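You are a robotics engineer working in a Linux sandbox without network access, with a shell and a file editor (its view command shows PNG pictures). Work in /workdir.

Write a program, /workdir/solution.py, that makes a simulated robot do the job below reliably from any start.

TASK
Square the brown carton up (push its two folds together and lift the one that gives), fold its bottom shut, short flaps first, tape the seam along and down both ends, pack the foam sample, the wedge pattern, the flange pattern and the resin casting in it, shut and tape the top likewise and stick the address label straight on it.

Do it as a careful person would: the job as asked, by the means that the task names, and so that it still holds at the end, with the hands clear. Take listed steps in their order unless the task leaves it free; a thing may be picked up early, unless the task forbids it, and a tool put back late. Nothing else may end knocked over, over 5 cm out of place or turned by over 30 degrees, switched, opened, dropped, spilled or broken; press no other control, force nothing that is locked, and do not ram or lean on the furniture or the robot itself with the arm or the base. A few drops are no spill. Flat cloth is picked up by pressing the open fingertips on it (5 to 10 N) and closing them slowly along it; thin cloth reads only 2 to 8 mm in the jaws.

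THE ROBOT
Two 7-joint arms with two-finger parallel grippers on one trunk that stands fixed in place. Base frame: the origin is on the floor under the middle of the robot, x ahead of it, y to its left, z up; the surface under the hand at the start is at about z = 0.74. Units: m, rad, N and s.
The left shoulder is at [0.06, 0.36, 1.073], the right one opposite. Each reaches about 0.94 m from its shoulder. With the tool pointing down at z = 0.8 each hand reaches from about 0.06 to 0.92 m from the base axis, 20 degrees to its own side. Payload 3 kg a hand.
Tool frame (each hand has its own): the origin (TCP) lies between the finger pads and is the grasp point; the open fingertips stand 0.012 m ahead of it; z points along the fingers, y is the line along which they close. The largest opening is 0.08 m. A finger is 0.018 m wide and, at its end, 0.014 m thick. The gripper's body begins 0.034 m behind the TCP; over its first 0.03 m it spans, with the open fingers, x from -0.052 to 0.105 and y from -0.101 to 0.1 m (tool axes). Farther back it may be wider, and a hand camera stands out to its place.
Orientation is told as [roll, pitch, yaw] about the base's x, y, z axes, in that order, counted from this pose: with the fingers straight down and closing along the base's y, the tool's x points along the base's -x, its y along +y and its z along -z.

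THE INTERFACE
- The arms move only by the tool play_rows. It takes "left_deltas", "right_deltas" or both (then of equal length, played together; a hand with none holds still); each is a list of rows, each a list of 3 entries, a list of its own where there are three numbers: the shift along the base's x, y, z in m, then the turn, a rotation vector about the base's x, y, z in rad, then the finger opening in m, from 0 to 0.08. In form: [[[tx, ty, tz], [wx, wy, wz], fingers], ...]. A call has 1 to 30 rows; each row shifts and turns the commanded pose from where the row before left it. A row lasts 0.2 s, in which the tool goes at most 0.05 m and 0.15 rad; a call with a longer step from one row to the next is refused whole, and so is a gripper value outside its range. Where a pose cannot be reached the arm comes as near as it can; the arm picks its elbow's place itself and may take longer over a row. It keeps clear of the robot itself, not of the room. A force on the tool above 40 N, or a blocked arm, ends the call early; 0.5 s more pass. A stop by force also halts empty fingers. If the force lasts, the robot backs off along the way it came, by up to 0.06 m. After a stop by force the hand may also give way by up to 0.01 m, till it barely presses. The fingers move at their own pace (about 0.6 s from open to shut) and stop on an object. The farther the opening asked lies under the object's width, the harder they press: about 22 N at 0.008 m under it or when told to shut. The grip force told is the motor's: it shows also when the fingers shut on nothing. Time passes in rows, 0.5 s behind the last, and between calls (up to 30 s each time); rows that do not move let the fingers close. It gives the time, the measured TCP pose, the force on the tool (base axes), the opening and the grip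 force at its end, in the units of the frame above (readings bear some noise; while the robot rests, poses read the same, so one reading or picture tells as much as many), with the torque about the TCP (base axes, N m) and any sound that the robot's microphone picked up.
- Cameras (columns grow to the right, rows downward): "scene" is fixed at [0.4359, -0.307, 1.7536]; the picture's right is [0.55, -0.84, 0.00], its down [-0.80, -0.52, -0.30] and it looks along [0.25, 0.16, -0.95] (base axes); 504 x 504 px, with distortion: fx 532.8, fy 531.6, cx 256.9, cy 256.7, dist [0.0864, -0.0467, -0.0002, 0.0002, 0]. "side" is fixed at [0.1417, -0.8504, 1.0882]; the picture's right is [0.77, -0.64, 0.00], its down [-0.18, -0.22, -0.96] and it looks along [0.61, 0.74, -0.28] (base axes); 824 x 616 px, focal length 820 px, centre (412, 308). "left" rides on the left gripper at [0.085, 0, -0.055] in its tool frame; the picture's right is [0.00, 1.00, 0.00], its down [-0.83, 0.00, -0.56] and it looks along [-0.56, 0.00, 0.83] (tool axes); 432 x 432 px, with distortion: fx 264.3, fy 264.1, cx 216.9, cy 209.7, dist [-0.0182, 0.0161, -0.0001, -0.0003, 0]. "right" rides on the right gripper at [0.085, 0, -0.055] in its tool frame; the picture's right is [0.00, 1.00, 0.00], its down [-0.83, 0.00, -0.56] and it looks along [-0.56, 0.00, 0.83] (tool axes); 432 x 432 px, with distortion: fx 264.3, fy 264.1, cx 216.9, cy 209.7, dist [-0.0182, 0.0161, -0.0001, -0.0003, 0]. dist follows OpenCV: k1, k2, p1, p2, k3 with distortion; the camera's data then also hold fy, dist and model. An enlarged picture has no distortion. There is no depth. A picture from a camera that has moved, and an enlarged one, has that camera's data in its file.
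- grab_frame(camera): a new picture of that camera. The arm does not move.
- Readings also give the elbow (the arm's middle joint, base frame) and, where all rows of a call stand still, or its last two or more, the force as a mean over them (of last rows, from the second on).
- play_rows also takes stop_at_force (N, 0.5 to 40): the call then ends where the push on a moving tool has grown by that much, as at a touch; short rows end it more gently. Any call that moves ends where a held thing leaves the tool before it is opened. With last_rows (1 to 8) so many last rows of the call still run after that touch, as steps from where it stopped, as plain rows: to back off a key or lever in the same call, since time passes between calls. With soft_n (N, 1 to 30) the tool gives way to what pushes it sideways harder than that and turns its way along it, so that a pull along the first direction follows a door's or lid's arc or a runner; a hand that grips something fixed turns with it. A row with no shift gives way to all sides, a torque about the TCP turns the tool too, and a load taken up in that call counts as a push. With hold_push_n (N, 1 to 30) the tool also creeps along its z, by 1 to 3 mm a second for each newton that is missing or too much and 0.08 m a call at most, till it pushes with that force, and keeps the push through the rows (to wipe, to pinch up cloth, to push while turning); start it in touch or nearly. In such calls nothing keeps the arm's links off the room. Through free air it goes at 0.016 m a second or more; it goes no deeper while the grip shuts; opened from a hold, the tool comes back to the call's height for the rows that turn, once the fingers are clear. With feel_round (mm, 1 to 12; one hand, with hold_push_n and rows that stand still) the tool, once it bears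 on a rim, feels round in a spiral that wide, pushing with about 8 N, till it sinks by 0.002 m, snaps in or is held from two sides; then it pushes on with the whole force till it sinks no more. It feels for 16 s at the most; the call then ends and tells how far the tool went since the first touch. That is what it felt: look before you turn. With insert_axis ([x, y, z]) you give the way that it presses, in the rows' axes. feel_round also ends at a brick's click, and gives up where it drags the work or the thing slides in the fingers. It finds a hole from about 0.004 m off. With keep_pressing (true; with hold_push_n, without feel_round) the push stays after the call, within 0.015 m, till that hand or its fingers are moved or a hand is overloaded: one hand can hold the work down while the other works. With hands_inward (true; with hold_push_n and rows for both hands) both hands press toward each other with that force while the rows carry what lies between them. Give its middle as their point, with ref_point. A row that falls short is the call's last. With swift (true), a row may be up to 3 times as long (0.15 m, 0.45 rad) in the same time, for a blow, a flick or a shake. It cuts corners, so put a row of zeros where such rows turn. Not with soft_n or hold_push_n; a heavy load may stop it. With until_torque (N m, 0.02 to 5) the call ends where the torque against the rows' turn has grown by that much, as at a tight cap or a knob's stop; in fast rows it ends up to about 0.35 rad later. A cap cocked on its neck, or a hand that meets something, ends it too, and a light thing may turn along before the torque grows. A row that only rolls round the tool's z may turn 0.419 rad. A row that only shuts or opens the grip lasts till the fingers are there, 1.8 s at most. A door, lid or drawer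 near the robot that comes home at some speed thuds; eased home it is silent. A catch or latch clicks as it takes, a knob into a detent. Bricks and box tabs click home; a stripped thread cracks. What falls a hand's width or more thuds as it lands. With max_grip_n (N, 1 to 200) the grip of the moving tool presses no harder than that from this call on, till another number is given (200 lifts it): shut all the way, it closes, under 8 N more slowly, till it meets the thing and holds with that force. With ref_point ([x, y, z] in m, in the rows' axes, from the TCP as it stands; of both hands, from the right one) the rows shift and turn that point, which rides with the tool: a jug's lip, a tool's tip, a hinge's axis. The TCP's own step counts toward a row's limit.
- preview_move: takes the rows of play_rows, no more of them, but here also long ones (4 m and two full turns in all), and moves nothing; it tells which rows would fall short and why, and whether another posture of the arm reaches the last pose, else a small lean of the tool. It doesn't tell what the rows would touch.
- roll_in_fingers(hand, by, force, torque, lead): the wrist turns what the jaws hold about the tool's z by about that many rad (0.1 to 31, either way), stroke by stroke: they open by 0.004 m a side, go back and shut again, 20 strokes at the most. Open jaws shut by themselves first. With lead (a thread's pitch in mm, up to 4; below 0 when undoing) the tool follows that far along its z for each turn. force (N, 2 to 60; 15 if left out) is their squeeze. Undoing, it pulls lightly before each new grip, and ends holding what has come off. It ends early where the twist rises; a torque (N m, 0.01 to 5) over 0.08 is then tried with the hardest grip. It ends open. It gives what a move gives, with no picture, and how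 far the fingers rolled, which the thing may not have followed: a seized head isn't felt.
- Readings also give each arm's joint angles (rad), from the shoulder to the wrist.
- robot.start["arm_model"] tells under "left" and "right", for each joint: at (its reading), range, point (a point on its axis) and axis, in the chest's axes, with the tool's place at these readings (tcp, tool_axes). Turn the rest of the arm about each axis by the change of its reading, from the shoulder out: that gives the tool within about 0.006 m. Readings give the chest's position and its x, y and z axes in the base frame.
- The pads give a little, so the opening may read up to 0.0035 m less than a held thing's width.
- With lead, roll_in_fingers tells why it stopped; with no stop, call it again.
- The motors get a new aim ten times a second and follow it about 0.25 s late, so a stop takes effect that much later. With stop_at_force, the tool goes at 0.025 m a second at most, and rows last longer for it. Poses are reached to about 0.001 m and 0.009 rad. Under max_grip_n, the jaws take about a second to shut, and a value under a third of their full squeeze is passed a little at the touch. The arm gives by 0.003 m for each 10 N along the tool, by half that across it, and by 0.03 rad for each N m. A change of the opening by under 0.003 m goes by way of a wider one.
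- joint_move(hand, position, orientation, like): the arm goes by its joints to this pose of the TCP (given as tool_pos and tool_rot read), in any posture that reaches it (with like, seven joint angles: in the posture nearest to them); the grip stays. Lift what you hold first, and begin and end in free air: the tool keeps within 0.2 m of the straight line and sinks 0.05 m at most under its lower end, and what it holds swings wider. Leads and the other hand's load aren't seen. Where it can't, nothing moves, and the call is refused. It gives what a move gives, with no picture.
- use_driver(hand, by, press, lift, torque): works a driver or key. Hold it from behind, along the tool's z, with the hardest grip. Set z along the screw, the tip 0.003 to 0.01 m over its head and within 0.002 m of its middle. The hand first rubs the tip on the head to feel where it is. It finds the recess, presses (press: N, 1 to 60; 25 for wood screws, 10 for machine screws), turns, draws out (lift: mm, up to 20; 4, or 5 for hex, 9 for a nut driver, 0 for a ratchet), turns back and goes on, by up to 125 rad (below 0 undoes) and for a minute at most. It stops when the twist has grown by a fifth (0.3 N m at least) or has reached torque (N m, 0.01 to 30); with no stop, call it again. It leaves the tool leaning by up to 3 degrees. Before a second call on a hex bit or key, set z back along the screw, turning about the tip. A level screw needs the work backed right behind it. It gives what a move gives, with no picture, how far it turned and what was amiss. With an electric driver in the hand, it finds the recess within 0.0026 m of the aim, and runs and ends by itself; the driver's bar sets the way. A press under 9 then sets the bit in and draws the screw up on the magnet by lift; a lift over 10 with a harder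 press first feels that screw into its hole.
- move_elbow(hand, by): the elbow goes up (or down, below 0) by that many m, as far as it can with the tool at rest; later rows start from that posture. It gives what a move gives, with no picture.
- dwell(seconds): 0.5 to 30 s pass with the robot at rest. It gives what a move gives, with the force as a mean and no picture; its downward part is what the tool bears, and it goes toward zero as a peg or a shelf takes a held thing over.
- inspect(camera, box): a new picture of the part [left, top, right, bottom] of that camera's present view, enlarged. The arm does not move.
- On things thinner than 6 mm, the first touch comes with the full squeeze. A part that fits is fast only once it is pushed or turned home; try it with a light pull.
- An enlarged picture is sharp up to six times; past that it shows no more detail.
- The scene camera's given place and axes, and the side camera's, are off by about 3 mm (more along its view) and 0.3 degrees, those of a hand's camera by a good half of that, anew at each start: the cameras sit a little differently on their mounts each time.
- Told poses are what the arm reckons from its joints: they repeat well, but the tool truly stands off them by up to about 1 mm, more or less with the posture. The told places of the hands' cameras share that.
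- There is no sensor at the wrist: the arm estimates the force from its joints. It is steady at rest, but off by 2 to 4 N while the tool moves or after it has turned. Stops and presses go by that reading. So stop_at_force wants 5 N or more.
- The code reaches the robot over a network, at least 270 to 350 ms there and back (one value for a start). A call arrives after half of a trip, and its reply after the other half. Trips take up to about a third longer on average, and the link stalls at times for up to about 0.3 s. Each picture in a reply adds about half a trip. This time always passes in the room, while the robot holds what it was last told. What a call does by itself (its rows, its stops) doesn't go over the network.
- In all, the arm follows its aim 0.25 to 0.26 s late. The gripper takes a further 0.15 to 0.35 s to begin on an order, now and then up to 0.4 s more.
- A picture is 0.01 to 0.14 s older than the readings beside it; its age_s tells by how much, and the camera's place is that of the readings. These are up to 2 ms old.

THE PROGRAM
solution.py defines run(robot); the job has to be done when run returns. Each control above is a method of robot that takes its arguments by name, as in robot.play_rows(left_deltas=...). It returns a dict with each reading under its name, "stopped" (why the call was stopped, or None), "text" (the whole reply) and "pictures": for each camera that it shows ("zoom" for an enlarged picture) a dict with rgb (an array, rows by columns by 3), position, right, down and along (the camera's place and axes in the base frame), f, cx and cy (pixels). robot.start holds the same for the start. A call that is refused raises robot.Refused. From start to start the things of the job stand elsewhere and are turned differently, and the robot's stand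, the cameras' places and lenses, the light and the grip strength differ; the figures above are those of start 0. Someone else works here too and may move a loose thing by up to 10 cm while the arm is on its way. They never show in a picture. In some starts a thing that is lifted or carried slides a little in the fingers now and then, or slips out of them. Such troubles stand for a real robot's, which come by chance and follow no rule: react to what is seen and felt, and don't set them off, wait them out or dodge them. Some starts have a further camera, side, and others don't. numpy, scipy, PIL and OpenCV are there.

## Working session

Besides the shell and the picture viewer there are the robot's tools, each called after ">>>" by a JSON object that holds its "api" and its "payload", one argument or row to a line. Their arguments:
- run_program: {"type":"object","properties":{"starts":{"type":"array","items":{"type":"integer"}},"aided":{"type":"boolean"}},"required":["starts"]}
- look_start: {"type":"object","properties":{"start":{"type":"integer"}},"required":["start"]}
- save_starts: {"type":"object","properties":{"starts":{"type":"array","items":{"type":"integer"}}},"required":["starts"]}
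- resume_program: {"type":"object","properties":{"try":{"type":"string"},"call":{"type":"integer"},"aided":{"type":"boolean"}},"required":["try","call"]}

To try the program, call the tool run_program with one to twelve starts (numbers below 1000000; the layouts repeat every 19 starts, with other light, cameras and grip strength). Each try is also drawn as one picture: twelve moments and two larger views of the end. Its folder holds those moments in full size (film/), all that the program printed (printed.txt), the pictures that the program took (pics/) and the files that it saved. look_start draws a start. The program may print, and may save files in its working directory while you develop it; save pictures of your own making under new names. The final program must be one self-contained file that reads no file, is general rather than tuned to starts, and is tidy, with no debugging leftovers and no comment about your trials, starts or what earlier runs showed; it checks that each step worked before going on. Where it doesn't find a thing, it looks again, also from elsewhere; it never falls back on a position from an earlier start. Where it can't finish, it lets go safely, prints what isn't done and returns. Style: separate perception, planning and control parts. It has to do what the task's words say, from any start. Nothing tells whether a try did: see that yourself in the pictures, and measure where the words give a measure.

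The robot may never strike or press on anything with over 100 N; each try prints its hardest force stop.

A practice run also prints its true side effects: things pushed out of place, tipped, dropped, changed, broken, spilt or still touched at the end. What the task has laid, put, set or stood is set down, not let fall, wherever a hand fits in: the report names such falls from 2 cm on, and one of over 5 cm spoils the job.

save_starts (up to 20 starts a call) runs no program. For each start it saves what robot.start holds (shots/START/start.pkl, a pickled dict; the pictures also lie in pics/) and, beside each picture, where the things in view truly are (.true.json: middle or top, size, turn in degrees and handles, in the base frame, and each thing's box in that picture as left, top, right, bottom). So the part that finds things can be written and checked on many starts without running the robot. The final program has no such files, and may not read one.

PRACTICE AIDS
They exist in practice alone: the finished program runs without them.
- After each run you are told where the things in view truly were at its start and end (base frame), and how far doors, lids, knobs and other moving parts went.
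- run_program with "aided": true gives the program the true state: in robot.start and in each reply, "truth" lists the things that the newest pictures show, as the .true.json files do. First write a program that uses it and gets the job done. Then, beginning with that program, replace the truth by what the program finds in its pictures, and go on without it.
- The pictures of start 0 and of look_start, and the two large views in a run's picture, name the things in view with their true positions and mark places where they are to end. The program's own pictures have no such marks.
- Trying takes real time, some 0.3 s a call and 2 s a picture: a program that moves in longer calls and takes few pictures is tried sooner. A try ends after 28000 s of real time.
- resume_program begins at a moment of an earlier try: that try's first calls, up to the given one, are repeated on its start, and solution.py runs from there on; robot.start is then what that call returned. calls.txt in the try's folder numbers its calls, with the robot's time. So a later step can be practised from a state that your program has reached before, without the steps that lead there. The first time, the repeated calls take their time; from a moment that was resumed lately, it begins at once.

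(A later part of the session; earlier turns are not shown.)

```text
truly, parts that move: brown carton back bottom flap turns from 90 (shut) to 0 (open) degrees: 0 at the start, -0.5 to 90.3 on the way, 90 at the end; brown carton front bottom flap turns from 90 (shut) to 0 (open) degrees: 0 at the start, 0 to 90.3 on the way, 90 at the end; brown carton left bottom flap turns from 90 (shut) to 0 (open) degrees: 0 at the start, 0 to 119.8 on the way, 89.7 at the end; brown carton right bottom flap turns from 90 (shut) to 0 (open) degrees: -0 at the start, -0.1 to 115.1 on the way, 89.7 at the end; brown carton back wall turns from 90 (shut) to 0 (open) degrees: 178 at the start, 90.1 to 178 on the way, 90.6 at the end; brown carton left wall turns from 90 (shut) to 0 (open) degrees: 2 at the start, 2 to 89.9 on the way, 89.4 at the end; brown carton right wall turns from 90 (shut) to 0 (open) degrees: 2 at the start, 2 to 89.9 on the way, 89.4 at the end; brown carton back top flap turns from 90 (shut) to 0 (open) degrees: 0 at the start, -52.4 to 90.3 on the way, 90.2 at the end
All done.

start 98: the program ran to its end; ended at 769 s after 287 calls; force stops 0; side effects: none; picture: runs/066_start98/film.png
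truly, at the start (base frame, m): brown carton middle [0.65, -0.22, 0.742], turned -90.0 degrees; foam sample middle [0.761, -0.072, 0.755], turned -11.0 degrees; brown carton inside top [0.608, -0.22, 0.823], turned -90.0 degrees; wedge pattern middle [0.612, 0.115, 0.753], turned -134.0 degrees; flange pattern middle [0.59, -0.012, 0.755], turned 66.0 degrees; resin casting middle [0.489, 0.086, 0.757], turned 122.0 degrees; address label middle [0.805, 0.04, 0.815], turned -90.0 degrees; brown carton back bottom flap middle [0.561, -0.38, 0.751], turned to 0.0 degrees (shut 90.0, open 0.0); brown carton right bottom flap middle [0.565, -0.41, 0.745], turned to -0.0 degrees (shut 90.0, open 0.0); brown carton back wall middle [0.65, -0.38, 0.751], turned to 178.0 degrees (shut 90.0, open 0.0); brown carton right wall middle [0.65, -0.41, 0.745], turned to 2.0 degrees (shut 90.0, open 0.0); brown carton front bottom flap middle [0.561, -0.22, 0.742], turned to 0.0 degrees (shut 90.0, open 0.0); brown carton left bottom flap middle [0.565, -0.19, 0.748], turned to 0.0 degrees (shut 90.0, open 0.0); brown carton back top flap middle [0.739, -0.38, 0.751], turned to 0.0 degrees (shut 90.0, open 0.0); brown carton right top flap middle [0.735, -0.41, 0.745], turned to -0.0 degrees (shut 90.0, open 0.0); brown carton left wall middle [0.65, -0.19, 0.748], turned to 2.0 degrees (shut 90.0, open 0.0)
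truly, at the end (base frame, m): brown carton middle [0.658, -0.163, 0.79], turned -100.0 degrees; address label middle [0.54, -0.116, 0.84], turned 171.0 degrees; brown carton right top flap middle [0.564, -0.218, 0.834], turned to 89.9 degrees (shut 90.0, open 0.0); brown carton left top flap middle [0.591, -0.079, 0.834], turned to 89.9 degrees (shut 90.0, open 0.0); brown carton back top flap middle [0.537, -0.142, 0.838], turned to 90.2 degrees (shut 90.0, open 0.0); brown carton right wall middle [0.557, -0.258, 0.79], turned to 89.5 degrees (shut 90.0, open 0.0); brown carton left wall middle [0.598, -0.038, 0.79], turned to 89.5 degrees (shut 90.0, open 0.0); brown carton front top flap middle [0.618, -0.155, 0.838], turned to 90.2 degrees (shut 90.0, open 0.0); brown carton back wall middle [0.497, -0.134, 0.79], turned to 90.5 degrees (shut 90.0, open 0.0); brown carton right bottom flap middle [0.564, -0.218, 0.745], turned to 89.7 degrees (shut 90.0, open 0.0)
truly, parts that move: brown carton back bottom flap turns from 90 (shut) to 0 (open) degrees: 0 at the start, -0.3 to 90.3 on the way, 90 at the end; brown carton right bottom flap turns from 90 (shut) to 0 (open) degrees: -0 at the start, -0 to 116.2 on the way, 89.7 at the end; brown carton back wall turns from 90 (shut) to 0 (open) degrees: 178 at the start, 89.8 to 178 on the way, 90.5 at the end; brown carton right wall turns from 90 (shut) to 0 (open) degrees: 2 at the start, 2 to 90.2 on the way, 89.5 at the end; brown carton front bottom flap turns from 90 (shut) to 0 (open) degrees: 0 at the start, 0 to 90.3 on the way, 90 at the end; brown carton left bottom flap turns from 90 (shut) to 0 (open) degrees: 0 at the start, 0 to 116.9 on the way, 89.7 at the end; brown carton back top flap turns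 from 90 (shut) to 0 (open) degrees: 0 at the start, -50.5 to 90.3 on the way, 90.2 at the end; brown carton right top flap turns from 90 (shut) to 0 (open) degrees: -0 at the start, -0 to 111.7 on the way, 89.9 at the end
Could not tape the top: stopped in row 6 (right hand): the held thing left the tool; the commanded pose is now the measured one
All done.

start 99: the program ran to its end; ended at 732 s after 274 calls; force stops 0; side effects: none; picture: runs/066_start99/film.png
truly, at the start (base frame, m): brown carton middle [0.644, -0.192, 0.742], turned -88.0 degrees; foam sample middle [0.602, 0.015, 0.755], turned -94.0 degrees; brown carton inside top [0.602, -0.194, 0.823], turned -88.0 degrees; wedge pattern middle [0.624, 0.224, 0.753], turned 60.0 degrees; flange pattern middle [0.521, 0.044, 0.755], turned 62.0 degrees; resin casting middle [0.609, 0.124, 0.757], turned -1.0 degrees; address label middle [0.832, 0.027, 0.815], turned -90.0 degrees; brown carton back wall middle [0.651, -0.352, 0.751], turned to 178.0 degrees (shut 90.0, open 0.0); brown carton back bottom flap middle [0.562, -0.355, 0.751], turned to 0.0 degrees (shut 90.0, open 0.0); brown carton right bottom flap middle [0.567, -0.385, 0.745], turned to -0.0 degrees (shut 90.0, open 0.0); brown carton back top flap middle [0.739, -0.348, 0.751], turned to 0.0 degrees (shut 90.0, open 0.0); brown carton front bottom flap middle [0.556, -0.196, 0.742], turned to 0.0 degrees (shut 90.0, open 0.0); brown carton left wall middle [0.643, -0.162, 0.748], turned to 2.0 degrees (shut 90.0, open 0.0); brown carton left bottom flap middle [0.558, -0.165, 0.748], turned to 0.0 degrees (shut 90.0, open 0.0); brown carton front top flap middle [0.733, -0.189, 0.742], turned to 0.0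 degrees (shut 90.0, open 0.0); brown carton left top flap middle [0.728, -0.159, 0.748], turned to 0.0 degrees (shut 90.0, open 0.0)
truly, at the end (base frame, m): brown carton middle [0.656, -0.163, 0.79], turned -100.0 degrees; foam sample middle [0.583, -0.065, 0.762], turned 164.0 degrees; brown carton inside top [0.575, -0.148, 0.748], turned -100.0 degrees; wedge pattern middle [0.56, -0.218, 0.76], turned 24.0 degrees; flange pattern middle [0.551, -0.171, 0.762], turned 28.0 degrees; resin casting middle [0.563, -0.12, 0.763], turned -8.0 degrees; address label middle [0.538, -0.118, 0.84], turned 170.0 degrees; brown carton right top flap middle [0.562, -0.218, 0.834], turned to 89.9 degrees (shut 90.0, open 0.0); brown carton left top flap middle [0.588, -0.078, 0.834], turned to 89.9 degrees (shut 90.0, open 0.0); brown carton back top flap middle [0.534, -0.142, 0.838], turned to 90.2 degrees (shut 90.0, open 0.0); brown carton right wall middle [0.555, -0.258, 0.79], turned to 89.5 degrees (shut 90.0, open 0.0); brown carton left wall middle [0.595, -0.038, 0.79], turned to 89.5 degrees (shut 90.0, open 0.0); brown carton front top flap middle [0.616, -0.155, 0.838], turned to 90.2 degrees (shut 90.0, open 0.0); brown carton back wall middle [0.494, -0.134, 0.79], turned to 90.5 degrees (shut 90.0, open 0.0); brown carton right bottom flap middle [0.562, -0.218, 0.745], turned to 89.7 degrees (shut 90.0, open 0.0); brown carton left bottom flap middle [0.588, -0.078, 0.745], turned to 89.7 degrees (shut 90.0, open 0.0)
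truly, parts that move: brown carton back wall turns from 90 (shut) to 0 (open) degrees: 178 at the start, 89.3 to 178 on the way, 90.5 at the end; brown carton back bottom flap turns from 90 (shut) to 0 (open) degrees: 0 at the start, -0.8 to 90.3 on the way, 90 at the end; brown carton right bottom flap turns from 90 (shut) to 0 (open) degrees: -0 at the start, -0 to 114.1 on the way, 89.7 at the end; brown carton back top flap turns from 90 (shut) to 0 (open) degrees: 0 at the start, -49.7 to 90.3 on the way, 90.2 at the end; brown carton front bottom flap turns from 90 (shut) to 0 (open) degrees: 0 at the start, 0 to 90.3 on the way, 90 at the end; brown carton left wall turns from 90 (shut) to 0 (open) degrees: 2 at the start, 2 to 90.7 on the way, 89.5 at the end; brown carton left bottom flap turns from 90 (shut) to 0 (open) degrees: 0 at the start, 0 to 119.5 on the way, 89.7 at the end; brown carton front top flap turns from 90 (shut) to 0 (open) degrees: 0 at the start, -36.9 to 90.3 on the way, 90.2 at the end
All done.

start 100: the program ran to its end; ended at 829 s after 301 calls; force stops 0; side effects: none; picture: runs/066_start100/film.png
truly, at the start (base frame, m): brown carton middle [0.485, -0.348, 0.742], turned -88.0 degrees; foam sample middle [0.446, -0.087, 0.755], turned 122.0 degrees; brown carton inside top [0.443, -0.35, 0.823], turned -88.0 degrees; wedge pattern middle [0.425, 0.083, 0.753], turned 77.0 degrees; flange pattern middle [0.553, 0.13, 0.755], turned -100.0 degrees; resin casting middle [0.587, -0.048, 0.757], turned 71.0 degrees; address label middle [0.675, 0.038, 0.815], turned -87.0 degrees; brown carton back wall middle [0.491, -0.508, 0.751], turned to 178.0 degrees (shut 90.0, open 0.0); brown carton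 right wall middle [0.493, -0.538, 0.745], turned to 2.0 degrees (shut 90.0, open 0.0); brown carton back bottom flap middle [0.403, -0.511, 0.751], turned to 0.0 degrees (shut 90.0, open 0.0); brown carton back top flap middle [0.58, -0.505, 0.751], turned to 0.0 degrees (shut 90.0, open 0.0); brown carton right bottom flap middle [0.408, -0.541, 0.745], turned to -0.0 degrees (shut 90.0, open 0.0); brown carton right top flap middle [0.577, -0.535, 0.745], turned to -0.0 degrees (shut 90.0, open 0.0); brown carton left wall middle [0.484, -0.318, 0.748], turned to 2.0 degrees (shut 90.0, open 0.0); brown carton front bottom flap middle [0.397, -0.352, 0.742], turned to 0.0 degrees (shut 90.0, open 0.0); label feeder middle [0.701, 0.039, 0.777], turned -87.0 degrees
truly, at the end (base frame, m): brown carton middle [0.595, -0.18, 0.79], turned -100.0 degrees; foam sample middle [0.519, -0.083, 0.762], turned -11.0 degrees; brown carton inside top [0.515, -0.166, 0.748], turned -100.0 degrees; wedge pattern middle [0.493, -0.236, 0.76], turned 19.0 degrees; flange pattern middle [0.489, -0.19, 0.762], turned -110.0 degrees; resin casting middle [0.501, -0.141, 0.763], turned -10.0 degrees; address label middle [0.48, -0.134, 0.84], turned 171.0 degrees; brown carton right top flap middle [0.502, -0.237, 0.834], turned to 89.9 degrees (shut 90.0, open 0.0); brown carton left top flap middle [0.527, -0.096, 0.834], turned to 89.9 degrees (shut 90.0, open 0.0); brown carton back top flap middle [0.474, -0.16, 0.838], turned to 90.2 degrees (shut 90.0, open 0.0); brown carton right wall middle [0.495, -0.277, 0.79], turned to 89.5 degrees (shut 90.0, open 0.0); brown carton left wall middle [0.534, -0.056, 0.79], turned to 89.5 degrees (shut 90.0, open 0.0); brown carton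 front top flap middle [0.555, -0.173, 0.838], turned to 90.2 degrees (shut 90.0, open 0.0); brown carton back wall middle [0.434, -0.153, 0.79], turned to 90.5 degrees (shut 90.0, open 0.0); brown carton right bottom flap middle [0.502, -0.237, 0.745], turned to 89.7 degrees (shut 90.0, open 0.0); brown carton left bottom flap middle [0.527, -0.096, 0.745], turned to 89.7 degrees (shut 90.0, open 0.0)
truly, parts that move: brown carton back wall turns from 90 (shut) to 0 (open) degrees: 178 at the start, 89.9 to 178 on the way, 90.5 at the end; brown carton right wall turns from 90 (shut) to 0 (open) degrees: 2 at the start, 2 to 90.1 on the way, 89.5 at the end; brown carton back bottom flap turns from 90 (shut) to 0 (open) degrees: 0 at the start, -0.7 to 90.3 on the way, 90 at the end; brown carton back top flap turns from 90 (shut) to 0 (open) degrees: 0 at the start, -51.4 to 90.3 on the way, 90.2 at the end; brown carton right bottom flap turns from 90 (shut) to 0 (open) degrees: -0 at the start, -0 to 113.4 on the way, 89.7 at the end; brown carton right top flap turns from 90 (shut) to 0 (open) degrees: -0 at the start, -0 to 111.1 on the way, 89.9 at the end; brown carton left wall turns from 90 (shut) to 0 (open) degrees: 2 at the start, 2 to 90.1 on the way, 89.5 at the end; brown carton front bottom flap turns from 90 (shut) to 0 (open) degrees: 0 at the start, 0 to 90.2 on the way, 90 at the end
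All done.

start 101: the program ran to its end; ended at 815 s after 295 calls; force stops 0; side effects: none; picture: runs/066_start101/film.png
truly, at the start (base frame, m): brown carton middle [0.549, -0.25, 0.742], turned -64.0 degrees; foam sample middle [0.522, 0.171, 0.755], turned 31.0 degrees; brown carton inside top [0.511, -0.269, 0.823], turned -64.0 degrees; wedge pattern middle [0.499, 0.021, 0.753], turned 85.0 degrees; flange pattern middle [0.459, -0.069, 0.755], turned -179.0 degrees; resin casting middle [0.405, 0.018, 0.757], turned -61.0 degrees; address label middle [0.739, -0.031, 0.815], turned -112.0 degrees; brown carton back bottom flap middle [0.54, -0.433, 0.751], turned to 0.0 degrees (shut 90.0, open 0.0); label feeder middle [0.763, -0.041, 0.777], turned -112.0 degrees; brown carton back wall middle [0.62, -0.393, 0.751], turned to 178.0 degrees (shut 90.0, open 0.0); brown carton right bottom flap middle [0.557, -0.458, 0.745], turned to -0.0 degrees (shut 90.0, open 0.0); brown carton right wall middle [0.633, -0.42, 0.745], turned to 2.0 degrees (shut 90.0, open 0.0); brown carton front bottom flap middle [0.469, -0.29, 0.742], turned to 0.0 degrees (shut 90.0, open 0.0); brown carton left bottom flap middle [0.459, -0.261, 0.748], turned to 0.0 degrees (shut 90.0, open 0.0); brown carton left wall middle [0.535, -0.223, 0.748], turned to 2.0 degrees (shut 90.0, open 0.0); brown carton back top flap middle [0.699, -0.354, 0.751], turned to 0.0 degrees (shut 90.0, open 0.0)
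truly, at the end (base frame, m): brown carton middle [0.612, -0.179, 0.79], turned -100.0 degrees; foam sample middle [0.532, -0.082, 0.762], turned -9.0 degrees; brown carton inside top [0.531, -0.165, 0.748], turned -100.0 degrees; wedge pattern middle [0.509, -0.234, 0.76], turned 18.0 degrees; flange pattern middle [0.508, -0.19, 0.762], turned -163.0 degrees; resin casting middle [0.52, -0.141, 0.763], turned -9.0 degrees; address label middle [0.495, -0.133, 0.84], turned 171.0 degrees; brown carton right top flap middle [0.519, -0.236, 0.834], turned to 89.9 degrees (shut 90.0, open 0.0); brown carton left top flap middle [0.543, -0.096, 0.834], turned to 89.9 degrees (shut 90.0, open 0.0); brown carton back top flap middle [0.49, -0.16, 0.838], turned to 90.2 degrees (shut 90.0, open 0.0); brown carton right wall middle [0.513, -0.276, 0.79], turned to 89.2 degrees (shut 90.0, open 0.0); brown carton left wall middle [0.55, -0.056, 0.79], turned to 89.2 degrees (shut 90.0, open 0.0); brown carton front top flap middle [0.572, -0.172, 0.838], turned to 90.2 degrees (shut 90.0, open 0.0); brown carton back wall middle [0.45, -0.154, 0.79], turned to 90.8 degrees (shut 90.0, open 0.0); brown carton right bottom flap middle [0.519, -0.236, 0.745], turned to 89.7 degrees (shut 90.0, open 0.0); brown carton left bottom flap middle [0.543, -0.096, 0.745], turned to 89.7 degrees (shut 90.0, open 0.0)
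truly, parts that move: brown carton back bottom flap turns from 90 (shut) to 0 (open) degrees: 0 at the start, 0 to 90.3 on the way, 90 at the end; brown carton back wall turns from 90 (shut) to 0 (open) degrees: 178 at the start, 89.6 to 178 on the way, 90.8 at the end; brown carton right bottom flap turns from 90 (shut) to 0 (open) degrees: -0 at the start, -0 to 116.5 on the way, 89.7 at the end; brown carton right wall turns from 90 (shut) to 0 (open) degrees: 2 at the start, 2 to 90.4 on the way, 89.2 at the end; brown carton front bottom flap turns from 90 (shut) to 0 (open) degrees: 0 at the start, 0 to 90.3 on the way, 90 at the end; brown carton left bottom flap turns from 90 (shut) to 0 (open) degrees: 0 at the start, 0 to 116.9 on the way, 89.7 at the end; brown carton left wall turns from 90 (shut) to 0 (open) degrees: 2 at the start, 2 to 90.4 on the way, 89.2 at the end; brown carton back top flap turns from 90 (shut) to 0 (open) degrees: 0 at the start, -46.6 to 90.3 on the way, 90.2 at the end
All done.

start 102: the program ran to its end; ended at 763 s after 275 calls; force stops 0; side effects: none; picture: runs/066_start102/film.png
truly, at the start (base frame, m): brown carton middle [0.697, -0.18, 0.742], turned -89.0 degrees; foam sample middle [0.58, 0.17, 0.755], turned -175.0 degrees; brown carton inside top [0.655, -0.18, 0.823], turned -89.0 degrees; wedge pattern middle [0.756, 0.189, 0.753], turned -46.0 degrees; flange pattern middle [0.609, -0.014, 0.755], turned -12.0 degrees; resin casting middle [0.638, 0.085, 0.757], turned 122.0 degrees; address label middle [0.832, 0.046, 0.815], turned -108.0 degrees; brown carton front bottom flap middle [0.609, -0.181, 0.742], turned to 0.0 degrees (shut 90.0, open 0.0); brown carton left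 bottom flap middle [0.612, -0.151, 0.748], turned to 0.0 degrees (shut 90.0, open 0.0); brown carton back bottom flap middle [0.61, -0.341, 0.751], turned to 0.0 degrees (shut 90.0, open 0.0); brown carton right bottom flap middle [0.614, -0.371, 0.745], turned to -0.0 degrees (shut 90.0, open 0.0); brown carton left wall middle [0.697, -0.15, 0.748], turned to 2.0 degrees (shut 90.0, open 0.0); brown carton back wall middle [0.699, -0.34, 0.751], turned to 178.0 degrees (shut 90.0, open 0.0); brown carton left top flap middle [0.782, -0.149, 0.748], turned to 0.0 degrees (shut 90.0, open 0.0); brown carton front top flap middle [0.786, -0.179, 0.742], turned to 0.0 degrees (shut 90.0, open 0.0); label feeder middle [0.856, 0.038, 0.777], turned -108.0 degrees
truly, at the end (base frame, m): brown carton middle [0.662, -0.143, 0.79], turned -106.0 degrees; foam sample middle [0.595, -0.039, 0.762], turned 164.0 degrees; brown carton inside top [0.584, -0.12, 0.748], turned -106.0 degrees; wedge pattern middle [0.526, -0.191, 0.76], turned 161.0 degrees; flange pattern middle [0.553, -0.15, 0.762], turned -61.0 degrees; resin casting middle [0.571, -0.099, 0.763], turned -16.0 degrees; address label middle [0.551, -0.085, 0.84], turned 165.0 degrees; brown carton right top flap middle [0.563, -0.19, 0.834], turned to 89.9 degrees (shut 90.0, open 0.0); brown carton left top flap middle [0.604, -0.054, 0.834], turned to 89.9 degrees (shut 90.0, open 0.0); brown carton back top flap middle [0.544, -0.112, 0.838], turned to 90.2 degrees (shut 90.0, open 0.0); brown carton right wall middle [0.552, -0.229, 0.79], turned to 88.9 degrees (shut 90.0, open 0.0); brown carton left wall middle [0.615, -0.014, 0.79], turned to 88.9 degrees (shut 90.0, open 0.0); brown carton front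 top flap middle [0.623, -0.132, 0.838], turned to 90.2 degrees (shut 90.0, open 0.0); brown carton back wall middle [0.505, -0.1, 0.79], turned to 91.1 degrees (shut 90.0, open 0.0); brown carton right bottom flap middle [0.563, -0.19, 0.745], turned to 89.7 degrees (shut 90.0, open 0.0); brown carton left bottom flap middle [0.604, -0.054, 0.745], turned to 89.7 degrees (shut 90.0, open 0.0)
truly, parts that move: brown carton front bottom flap turns from 90 (shut) to 0 (open) degrees: 0 at the start, 0 to 90.3 on the way, 90 at the end; brown carton left bottom flap turns from 90 (shut) to 0 (open) degrees: 0 at the start, 0 to 116 on the way, 89.7 at the end; brown carton back bottom flap turns from 90 (shut) to 0 (open) degrees: 0 at the start, 0 to 90.3 on the way, 90 at the end; brown carton right bottom flap turns from 90 (shut) to 0 (open) degrees: -0 at the start, -0 to 116.7 on the way, 89.7 at the end; brown carton left wall turns from 90 (shut) to 0 (open) degrees: 2 at the start, 2 to 90.1 on the way, 88.9 at the end; brown carton back wall turns from 90 (shut) to 0 (open) degrees: 178 at the start, 89.9 to 178 on the way, 91.1 at the end; brown carton left top flap turns from 90 (shut) to 0 (open) degrees: 0 at the start, -0.1 to 109.3 on the way, 89.9 at the end; brown carton front top flap turns from 90 (shut) to 0 (open) degrees: 0 at the start, -36.1 to 90.3 on the way, 90.2 at the end
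All done.

start 103: the program ran to its end; ended at 899 s after 337 calls; force stops 0; side effects: none; picture: runs/066_start103/film.png
truly, at the start (base frame, m): brown carton middle [0.735, -0.179, 0.742], turned -102.0 degrees; foam sample middle [0.744, 0.281, 0.755], turned 26.0 degrees; brown carton inside top [0.694, -0.169, 0.823], turned -102.0 degrees; wedge pattern middle [0.736, -0.001, 0.753], turned 145.0 degrees; flange pattern middle [0.635, 0.093, 0.755], turned 73.0 degrees; resin casting middle [0.738, 0.11, 0.757], turned -134.0 degrees; address label middle [0.894, 0.089, 0.815], turned -112.0 degrees; brown carton back bottom flap middle [0.614, -0.315, 0.751], turned to 0.0 degrees (shut 90.0, open 0.0); brown carton right bottom flap middle [0.611, -0.346, 0.745], turned to -0.0 degrees (shut 90.0, open 0.0); brown carton front bottom flap middle [0.648, -0.159, 0.742], turned to 0.0 degrees (shut 90.0, open 0.0); brown carton left bottom flap middle [0.659, -0.131, 0.748], turned to 0.0 degrees (shut 90.0, open 0.0); brown carton back wall middle [0.701, -0.335, 0.751], turned to 178.0 degrees (shut 90.0, open 0.0); brown carton right wall middle [0.694, -0.364, 0.745], turned to 2.0 degrees (shut 90.0, open 0.0); brown carton left wall middle [0.742, -0.149, 0.748], turned to 2.0 degrees (shut 90.0, open 0.0); brown carton back top flap middle [0.787, -0.354, 0.751], turned to 0.0 degrees (shut 90.0, open 0.0); brown carton right top flap middle [0.777, -0.382, 0.745], turned to -0.0 degrees (shut 90.0, open 0.0)
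truly, at the end (base frame, m): brown carton middle [0.691, -0.144, 0.79], turned -106.0 degrees; wedge pattern middle [0.558, -0.195, 0.76], turned 161.0 degrees; flange pattern middle [0.585, -0.153, 0.762], turned 30.0 degrees; address label middle [0.58, -0.085, 0.84], turned 165.0 degrees; brown carton right top flap middle [0.592, -0.19, 0.834], turned to 89.9 degrees (shut 90.0, open 0.0); brown carton left top flap middle [0.633, -0.053, 0.834], turned to 89.9 degrees (shut 90.0, open 0.0); brown carton back top flap middle [0.573, -0.111, 0.838], turned to 90.2 degrees (shut 90.0, open 0.0); brown carton right wall middle [0.581, -0.229, 0.79], turned to 89.4 degrees (shut 90.0, open 0.0); brown carton left wall middle [0.644, -0.014, 0.79], turned to 89.4 degrees (shut 90.0, open 0.0); brown carton front top flap middle [0.652, -0.132, 0.838], turned to 90.2 degrees (shut 90.0, open 0.0); brown carton back wall middle [0.534, -0.099, 0.79], turned to 90.6 degrees (shut 90.0, open 0.0); brown carton right bottom flap middle [0.592, -0.19, 0.745], turned to 89.7 degrees (shut 90.0, open 0.0); brown carton left bottom flap middle [0.633, -0.053, 0.745], turned to 89.7 degrees (shut 90.0, open 0.0); brown carton back bottom flap middle [0.573, -0.111, 0.742], turned to 90.0 degrees (shut 90.0, open 0.0); brown carton front bottom flap middle [0.652, -0.132, 0.742], turned to 90.0 degrees (shut 90.0, open 0.0)
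truly, parts that move: brown carton back bottom flap turns from 90 (shut) to 0 (open) degrees: 0 at the start, -0.5 to 90.3 on the way, 90 at the end; brown carton right bottom flap turns from 90 (shut) to 0 (open) degrees: -0 at the start, -0 to 112.6 on the way, 89.7 at the end; brown carton front bottom flap turns from 90 (shut) to 0 (open) degrees: 0 at the start, 0 to 90.3 on the way, 90 at the end; brown carton left bottom flap turns from 90 (shut) to 0 (open) degrees: 0 at the start, 0 to 119.7 on the way, 89.7 at the end; brown carton back wall turns from 90 (shut) to 0 (open) degrees: 178 at the start, 89.7 to 178 on the way, 90.6 at the end; brown carton right wall turns from 90 (shut) to 0 (open) degrees: 2 at the start, 2 to 90.3 on the way, 89.4 at the end; brown carton left wall turns from 90 (shut) to 0 (open) degrees: 2 at the start, 2 to 90.3 on the way, 89.4 at the end; brown carton back top flap turns from 90 (shut) to 0 (open) degrees: 0 at the start, -49.3 to 90.3 on the way, 90.2 at the end
Could not stand the carton bottom up: it doesn't stand square
Could not stand the carton bottom up: it doesn't stand square
All done.

start 104: the program ran to its end; ended at 795 s after 296 calls; force stops 0; side effects: none; picture: runs/066_start104/film.png
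truly, at the start (base frame, m): brown carton middle [0.62, -0.256, 0.742], turned -110.0 degrees; foam sample middle [0.598, 0.046, 0.755], turned -85.0 degrees; brown carton inside top [0.58, -0.242, 0.823], turned -110.0 degrees; wedge pattern middle [0.682, 0.179, 0.753], turned 58.0 degrees; flange pattern middle [0.506, 0.059, 0.755], turned 170.0 degrees; resin casting middle [0.402, 0.1, 0.757], turned 73.0 degrees; address label middle [0.705, 0.04, 0.815], turned -90.0 degrees; brown carton back bottom flap middle [0.482, -0.376, 0.751], turned to 0.0 degrees (shut 90.0, open 0.0); brown carton front bottom flap middle [0.536, -0.226, 0.742], turned to 0.0 degrees (shut 90.0, open 0.0); brown carton left bottom flap middle [0.55, -0.199, 0.748], turned to 0.0 degrees (shut 90.0, open 0.0); brown carton back wall middle [0.566, -0.406, 0.751], turned to 178.0 degrees (shut 90.0, open 0.0); brown carton left wall middle [0.63, -0.228, 0.748], turned to 2.0 degrees (shut 90.0, open 0.0); brown carton right bottom flap middle [0.476, -0.406, 0.745], turned to -0.0 degrees (shut 90.0, open 0.0); label feeder middle [0.731, 0.04, 0.777], turned -90.0 degrees; brown carton left top flap middle [0.71, -0.256, 0.748], turned to 0.0 degrees (shut 90.0, open 0.0); brown carton back top flap middle [0.65, -0.436, 0.751], turned to 0.0 degrees (shut 90.0, open 0.0)
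truly, at the end (base frame, m): brown carton middle [0.626, -0.179, 0.79], turned -101.0 degrees; foam sample middle [0.55, -0.081, 0.762], turned 167.0 degrees; brown carton inside top [0.545, -0.163, 0.748], turned -101.0 degrees; wedge pattern middle [0.525, -0.233, 0.76], turned 20.0 degrees; flange pattern middle [0.519, -0.187, 0.762], turned -163.0 degrees; resin casting middle [0.532, -0.139, 0.763], turned -11.0 degrees; address label middle [0.509, -0.132, 0.84], turned 171.0 degrees; brown carton right top flap middle [0.532, -0.234, 0.834], turned to 89.9 degrees (shut 90.0, open 0.0); brown carton left top flap middle [0.559, -0.094, 0.834], turned to 89.9 degrees (shut 90.0, open 0.0); brown carton back top flap middle [0.505, -0.157, 0.838], turned to 90.2 degrees (shut 90.0, open 0.0); brown carton right wall middle [0.524, -0.274, 0.79], turned to 89.4 degrees (shut 90.0, open 0.0); brown carton left wall middle [0.566, -0.054, 0.79], turned to 89.4 degrees (shut 90.0, open 0.0); brown carton front top flap middle [0.586, -0.171, 0.838], turned to 90.2 degrees (shut 90.0, open 0.0); brown carton back wall middle [0.465, -0.15, 0.79], turned to 90.6 degrees (shut 90.0, open 0.0); brown carton right bottom flap middle [0.532, -0.234, 0.745], turned to 89.7 degrees (shut 90.0, open 0.0); brown carton left bottom flap middle [0.559, -0.094, 0.745], turned to 89.7 degrees (shut 90.0, open 0.0)
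truly, parts that move: brown carton back bottom flap turns from 90 (shut) to 0 (open) degrees: 0 at the start, -0.3 to 90.3 on the way, 90 at the end; brown carton front bottom flap turns from 90 (shut) to 0 (open) degrees: 0 at the start, 0 to 90.3 on the way, 90 at the end; brown carton left bottom flap turns from 90 (shut) to 0 (open) degrees: 0 at the start, 0 to 115.3 on the way, 89.7 at the end; brown carton back wall turns from 90 (shut) to 0 (open) degrees: 178 at the start, 89.4 to 178 on the way, 90.6 at the end; brown carton left wall turns from 90 (shut) to 0 (open) degrees: 2 at the start, 2 to 90.6 on the way, 89.4 at the end; brown carton right bottom flap turns from 90 (shut) to 0 (open) degrees: -0 at the start, -0 to 118.9 on the way, 89.7 at the end; brown carton left top flap turns from 90 (shut) to 0 (open) degrees: 0 at the start, -1.1 to 108.3 on the way, 89.9 at the end; brown carton back top flap turns from 90 (shut) to 0 (open) degrees: 0 at the start, -50.6 to 90.3 on the way, 90.2 at the end
All done.

start 105: the program ran to its end; ended at 761 s after 279 calls; force stops 0; side effects: none; picture: runs/066_start105/film.png
truly, at the start (base frame, m): brown carton middle [0.693, -0.219, 0.742], turned -98.0 degrees; foam sample middle [0.825, -0.072, 0.755], turned 148.0 degrees; brown carton inside top [0.651, -0.213, 0.823], turned -98.0 degrees; wedge pattern middle [0.658, 0.228, 0.753], turned 134.0 degrees; flange pattern middle [0.791, 0.065, 0.755], turned 145.0 degrees; resin casting middle [0.632, -0.018, 0.757], turned 147.0 degrees; address label middle [0.885, 0.073, 0.815], turned -94.0 degrees; brown carton back bottom flap middle [0.582, -0.365, 0.751], turned to 0.0 degrees (shut 90.0, open 0.0); brown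 carton right bottom flap middle [0.581, -0.395, 0.745], turned to -0.0 degrees (shut 90.0, open 0.0); brown carton front bottom flap middle [0.605, -0.207, 0.742], turned to 0.0 degrees (shut 90.0, open 0.0); brown carton left bottom flap middle [0.613, -0.177, 0.748], turned to 0.0 degrees (shut 90.0, open 0.0); brown carton back wall middle [0.669, -0.378, 0.751], turned to 178.0 degrees (shut 90.0, open 0.0); brown carton left wall middle [0.697, -0.19, 0.748], turned to 2.0 degrees (shut 90.0, open 0.0); label feeder middle [0.911, 0.071, 0.777], turned -94.0 degrees; brown carton back top flap middle [0.757, -0.391, 0.751], turned to 0.0 degrees (shut 90.0, open 0.0); brown carton front top flap middle [0.781, -0.232, 0.742], turned to 0.0 degrees (shut 90.0, open 0.0)
truly, at the end (base frame, m): brown carton middle [0.691, -0.148, 0.79], turned -106.0 degrees; foam sample middle [0.624, -0.044, 0.762], turned -18.0 degrees; brown carton inside top [0.612, -0.126, 0.748], turned -106.0 degrees; wedge pattern middle [0.584, -0.194, 0.76], turned 14.0 degrees; flange pattern middle [0.584, -0.156, 0.762], turned 129.0 degrees; resin casting middle [0.601, -0.104, 0.763], turned 165.0 degrees; address label middle [0.58, -0.09, 0.84], turned 165.0 degrees; brown carton right top flap middle [0.592, -0.194, 0.834], turned to 89.9 degrees (shut 90.0, open 0.0); brown carton left top flap middle [0.632, -0.058, 0.834], turned to 89.9 degrees (shut 90.0, open 0.0); brown carton back top flap middle [0.572, -0.115, 0.838], turned to 90.2 degrees (shut 90.0, open 0.0); brown carton right wall middle [0.581, -0.234, 0.79], turned to 89.5 degrees (shut 90.0, open 0.0); brown carton left wall middle [0.642, -0.019, 0.79], turned to 89.5 degrees (shut 90.0, open 0.0); brown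 carton front top flap middle [0.652, -0.137, 0.838], turned to 90.2 degrees (shut 90.0, open 0.0); brown carton back wall middle [0.533, -0.104, 0.79], turned to 90.5 degrees (shut 90.0, open 0.0); brown carton right bottom flap middle [0.592, -0.194, 0.745], turned to 89.7 degrees (shut 90.0, open 0.0); brown carton left bottom flap middle [0.632, -0.058, 0.745], turned to 89.7 degrees (shut 90.0, open 0.0)
truly, parts that move: brown carton back bottom flap turns from 90 (shut) to 0 (open) degrees: 0 at the start, -0.3 to 90.3 on the way, 90 at the end; brown carton right bottom flap turns from 90 (shut) to 0 (open) degrees: -0 at the start, -0 to 116.5 on the way, 89.7 at the end; brown carton front bottom flap turns from 90 (shut) to 0 (open) degrees: 0 at the start, 0 to 90.3 on the way, 90 at the end; brown carton left bottom flap turns from 90 (shut) to 0 (open) degrees: 0 at the start, 0 to 114.5 on the way, 89.7 at the end; brown carton back wall turns from 90 (shut) to 0 (open) degrees: 178 at the start, 88.6 to 178 on the way, 90.5 at the end; brown carton left wall turns from 90 (shut) to 0 (open) degrees: 2 at the start, 2 to 91.4 on the way, 89.5 at the end; brown carton back top flap turns from 90 (shut) to 0 (open) degrees: 0 at the start, -50.3 to 90.3 on the way, 90.2 at the end; brown carton front top flap turns from 90 (shut) to 0 (open) degrees: 0 at the start, -35.7 to 90.3 on the way, 90.2 at the end
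All done.

start 106: the program ran to its end; ended at 813 s after 289 calls; force stops 0; side effects: none; picture: runs/066_start106/film.png
truly, at the start (base frame, m): brown carton middle [0.607, -0.253, 0.742], turned -24.0 degrees; foam sample middle [0.693, -0.075, 0.755], turned -178.0 degrees; brown carton inside top [0.59, -0.291, 0.823], turned -24.0 degrees; wedge pattern middle [0.723, 0.096, 0.753], turned 31.0 degrees; flange pattern middle [0.594, -0.051, 0.755], turned 168.0 degrees; resin casting middle [0.556, 0.074, 0.757], turned 2.0 degrees; address label middle [0.836, -0.044, 0.815], turned -80.0 degrees; brown carton left bottom flap middle [0.545, -0.318, 0.748], turned to 0.0 degrees (shut 90.0, open 0.0); brown carton left wall middle [0.58, -0.241, 0.748], turned to 2.0 degrees (shut 90.0, open 0.0); brown carton front bottom flap middle [0.571, -0.334, 0.742], turned to 0.0 degrees (shut 90.0, open 0.0); brown carton left top flap middle [0.614, -0.163, 0.748], turned to 0.0 degrees (shut 90.0, open 0.0); brown carton front top flap middle [0.643, -0.172, 0.742], turned to 0.0 degrees (shut 90.0, open 0.0); brown carton back bottom flap middle [0.717, -0.399, 0.751], turned to 0.0 degrees (shut 90.0, open 0.0); brown carton back wall middle [0.753, -0.318, 0.751], turned to 178.0 degrees (shut 90.0, open 0.0); brown carton back top flap middle [0.789, -0.236, 0.751], turned to 0.0 degrees (shut 90.0, open 0.0); brown carton right top flap middle [0.815, -0.252, 0.745], turned to -0.0 degrees (shut 90.0, open 0.0)
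truly, at the end (base frame, m): brown carton middle [0.643, -0.267, 0.79], turned -101.0 degrees; foam sample middle [0.565, -0.17, 0.762], turned 170.0 degrees; brown carton inside top [0.563, -0.252, 0.748], turned -101.0 degrees; wedge pattern middle [0.541, -0.321, 0.76], turned 16.0 degrees; flange pattern middle [0.538, -0.276, 0.762], turned 126.0 degrees; resin casting middle [0.55, -0.228, 0.763], turned -10.0 degrees; address label middle [0.528, -0.222, 0.84], turned 170.0 degrees; brown carton right top flap middle [0.549, -0.323, 0.834], turned to 89.9 degrees (shut 90.0, open 0.0); brown carton left top flap middle [0.576, -0.184, 0.834], turned to 89.9 degrees (shut 90.0, open 0.0); brown carton back top flap middle [0.522, -0.247, 0.838], turned to 90.2 degrees (shut 90.0, open 0.0); brown carton right wall middle [0.542, -0.363, 0.79], turned to 89.2 degrees (shut 90.0, open 0.0); brown carton left wall middle [0.583, -0.143, 0.79], turned to 89.2 degrees (shut 90.0, open 0.0); brown carton front top flap middle [0.603, -0.26, 0.838], turned to 90.2 degrees (shut 90.0, open 0.0); brown carton back wall middle [0.482, -0.239, 0.79], turned to 90.8 degrees (shut 90.0, open 0.0); brown carton left bottom flap middle [0.576, -0.184, 0.745], turned to 89.7 degrees (shut 90.0, open 0.0); brown carton back bottom flap middle [0.522, -0.247, 0.742], turned to 90.0 degrees (shut 90.0, open 0.0)
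truly, parts that move: brown carton left bottom flap turns from 90 (shut) to 0 (open) degrees: 0 at the start, 0 to 115.7 on the way, 89.7 at the end; brown carton left wall turns from 90 (shut) to 0 (open) degrees: 2 at the start, 2 to 91 on the way, 89.2 at the end; brown carton front bottom flap turns from 90 (shut) to 0 (open) degrees: 0 at the start, 0 to 90.3 on the way, 90 at the end; brown carton left top flap turns from 90 (shut) to 0 (open) degrees: 0 at the start, -0.8 to 108.1 on the way, 89.9 at the end; brown carton front top flap turns from 90 (shut) to 0 (open) degrees: 0 at the start, -39.3 to 90.3 on the way, 90.2 at the end; brown carton back bottom flap turns from 90 (shut) to 0 (open) degrees: 0 at the start, -0.3 to 90.3 on the way, 90 at the end; brown carton back wall turns from 90 (shut) to 0 (open) degrees: 178 at the start, 89 to 178 on the way, 90.8 at the end; brown carton back top flap turns from 90 (shut) to 0 (open) degrees: 0 at the start, -48.3 to 90.3 on the way, 90.2 at the end
All done.
```

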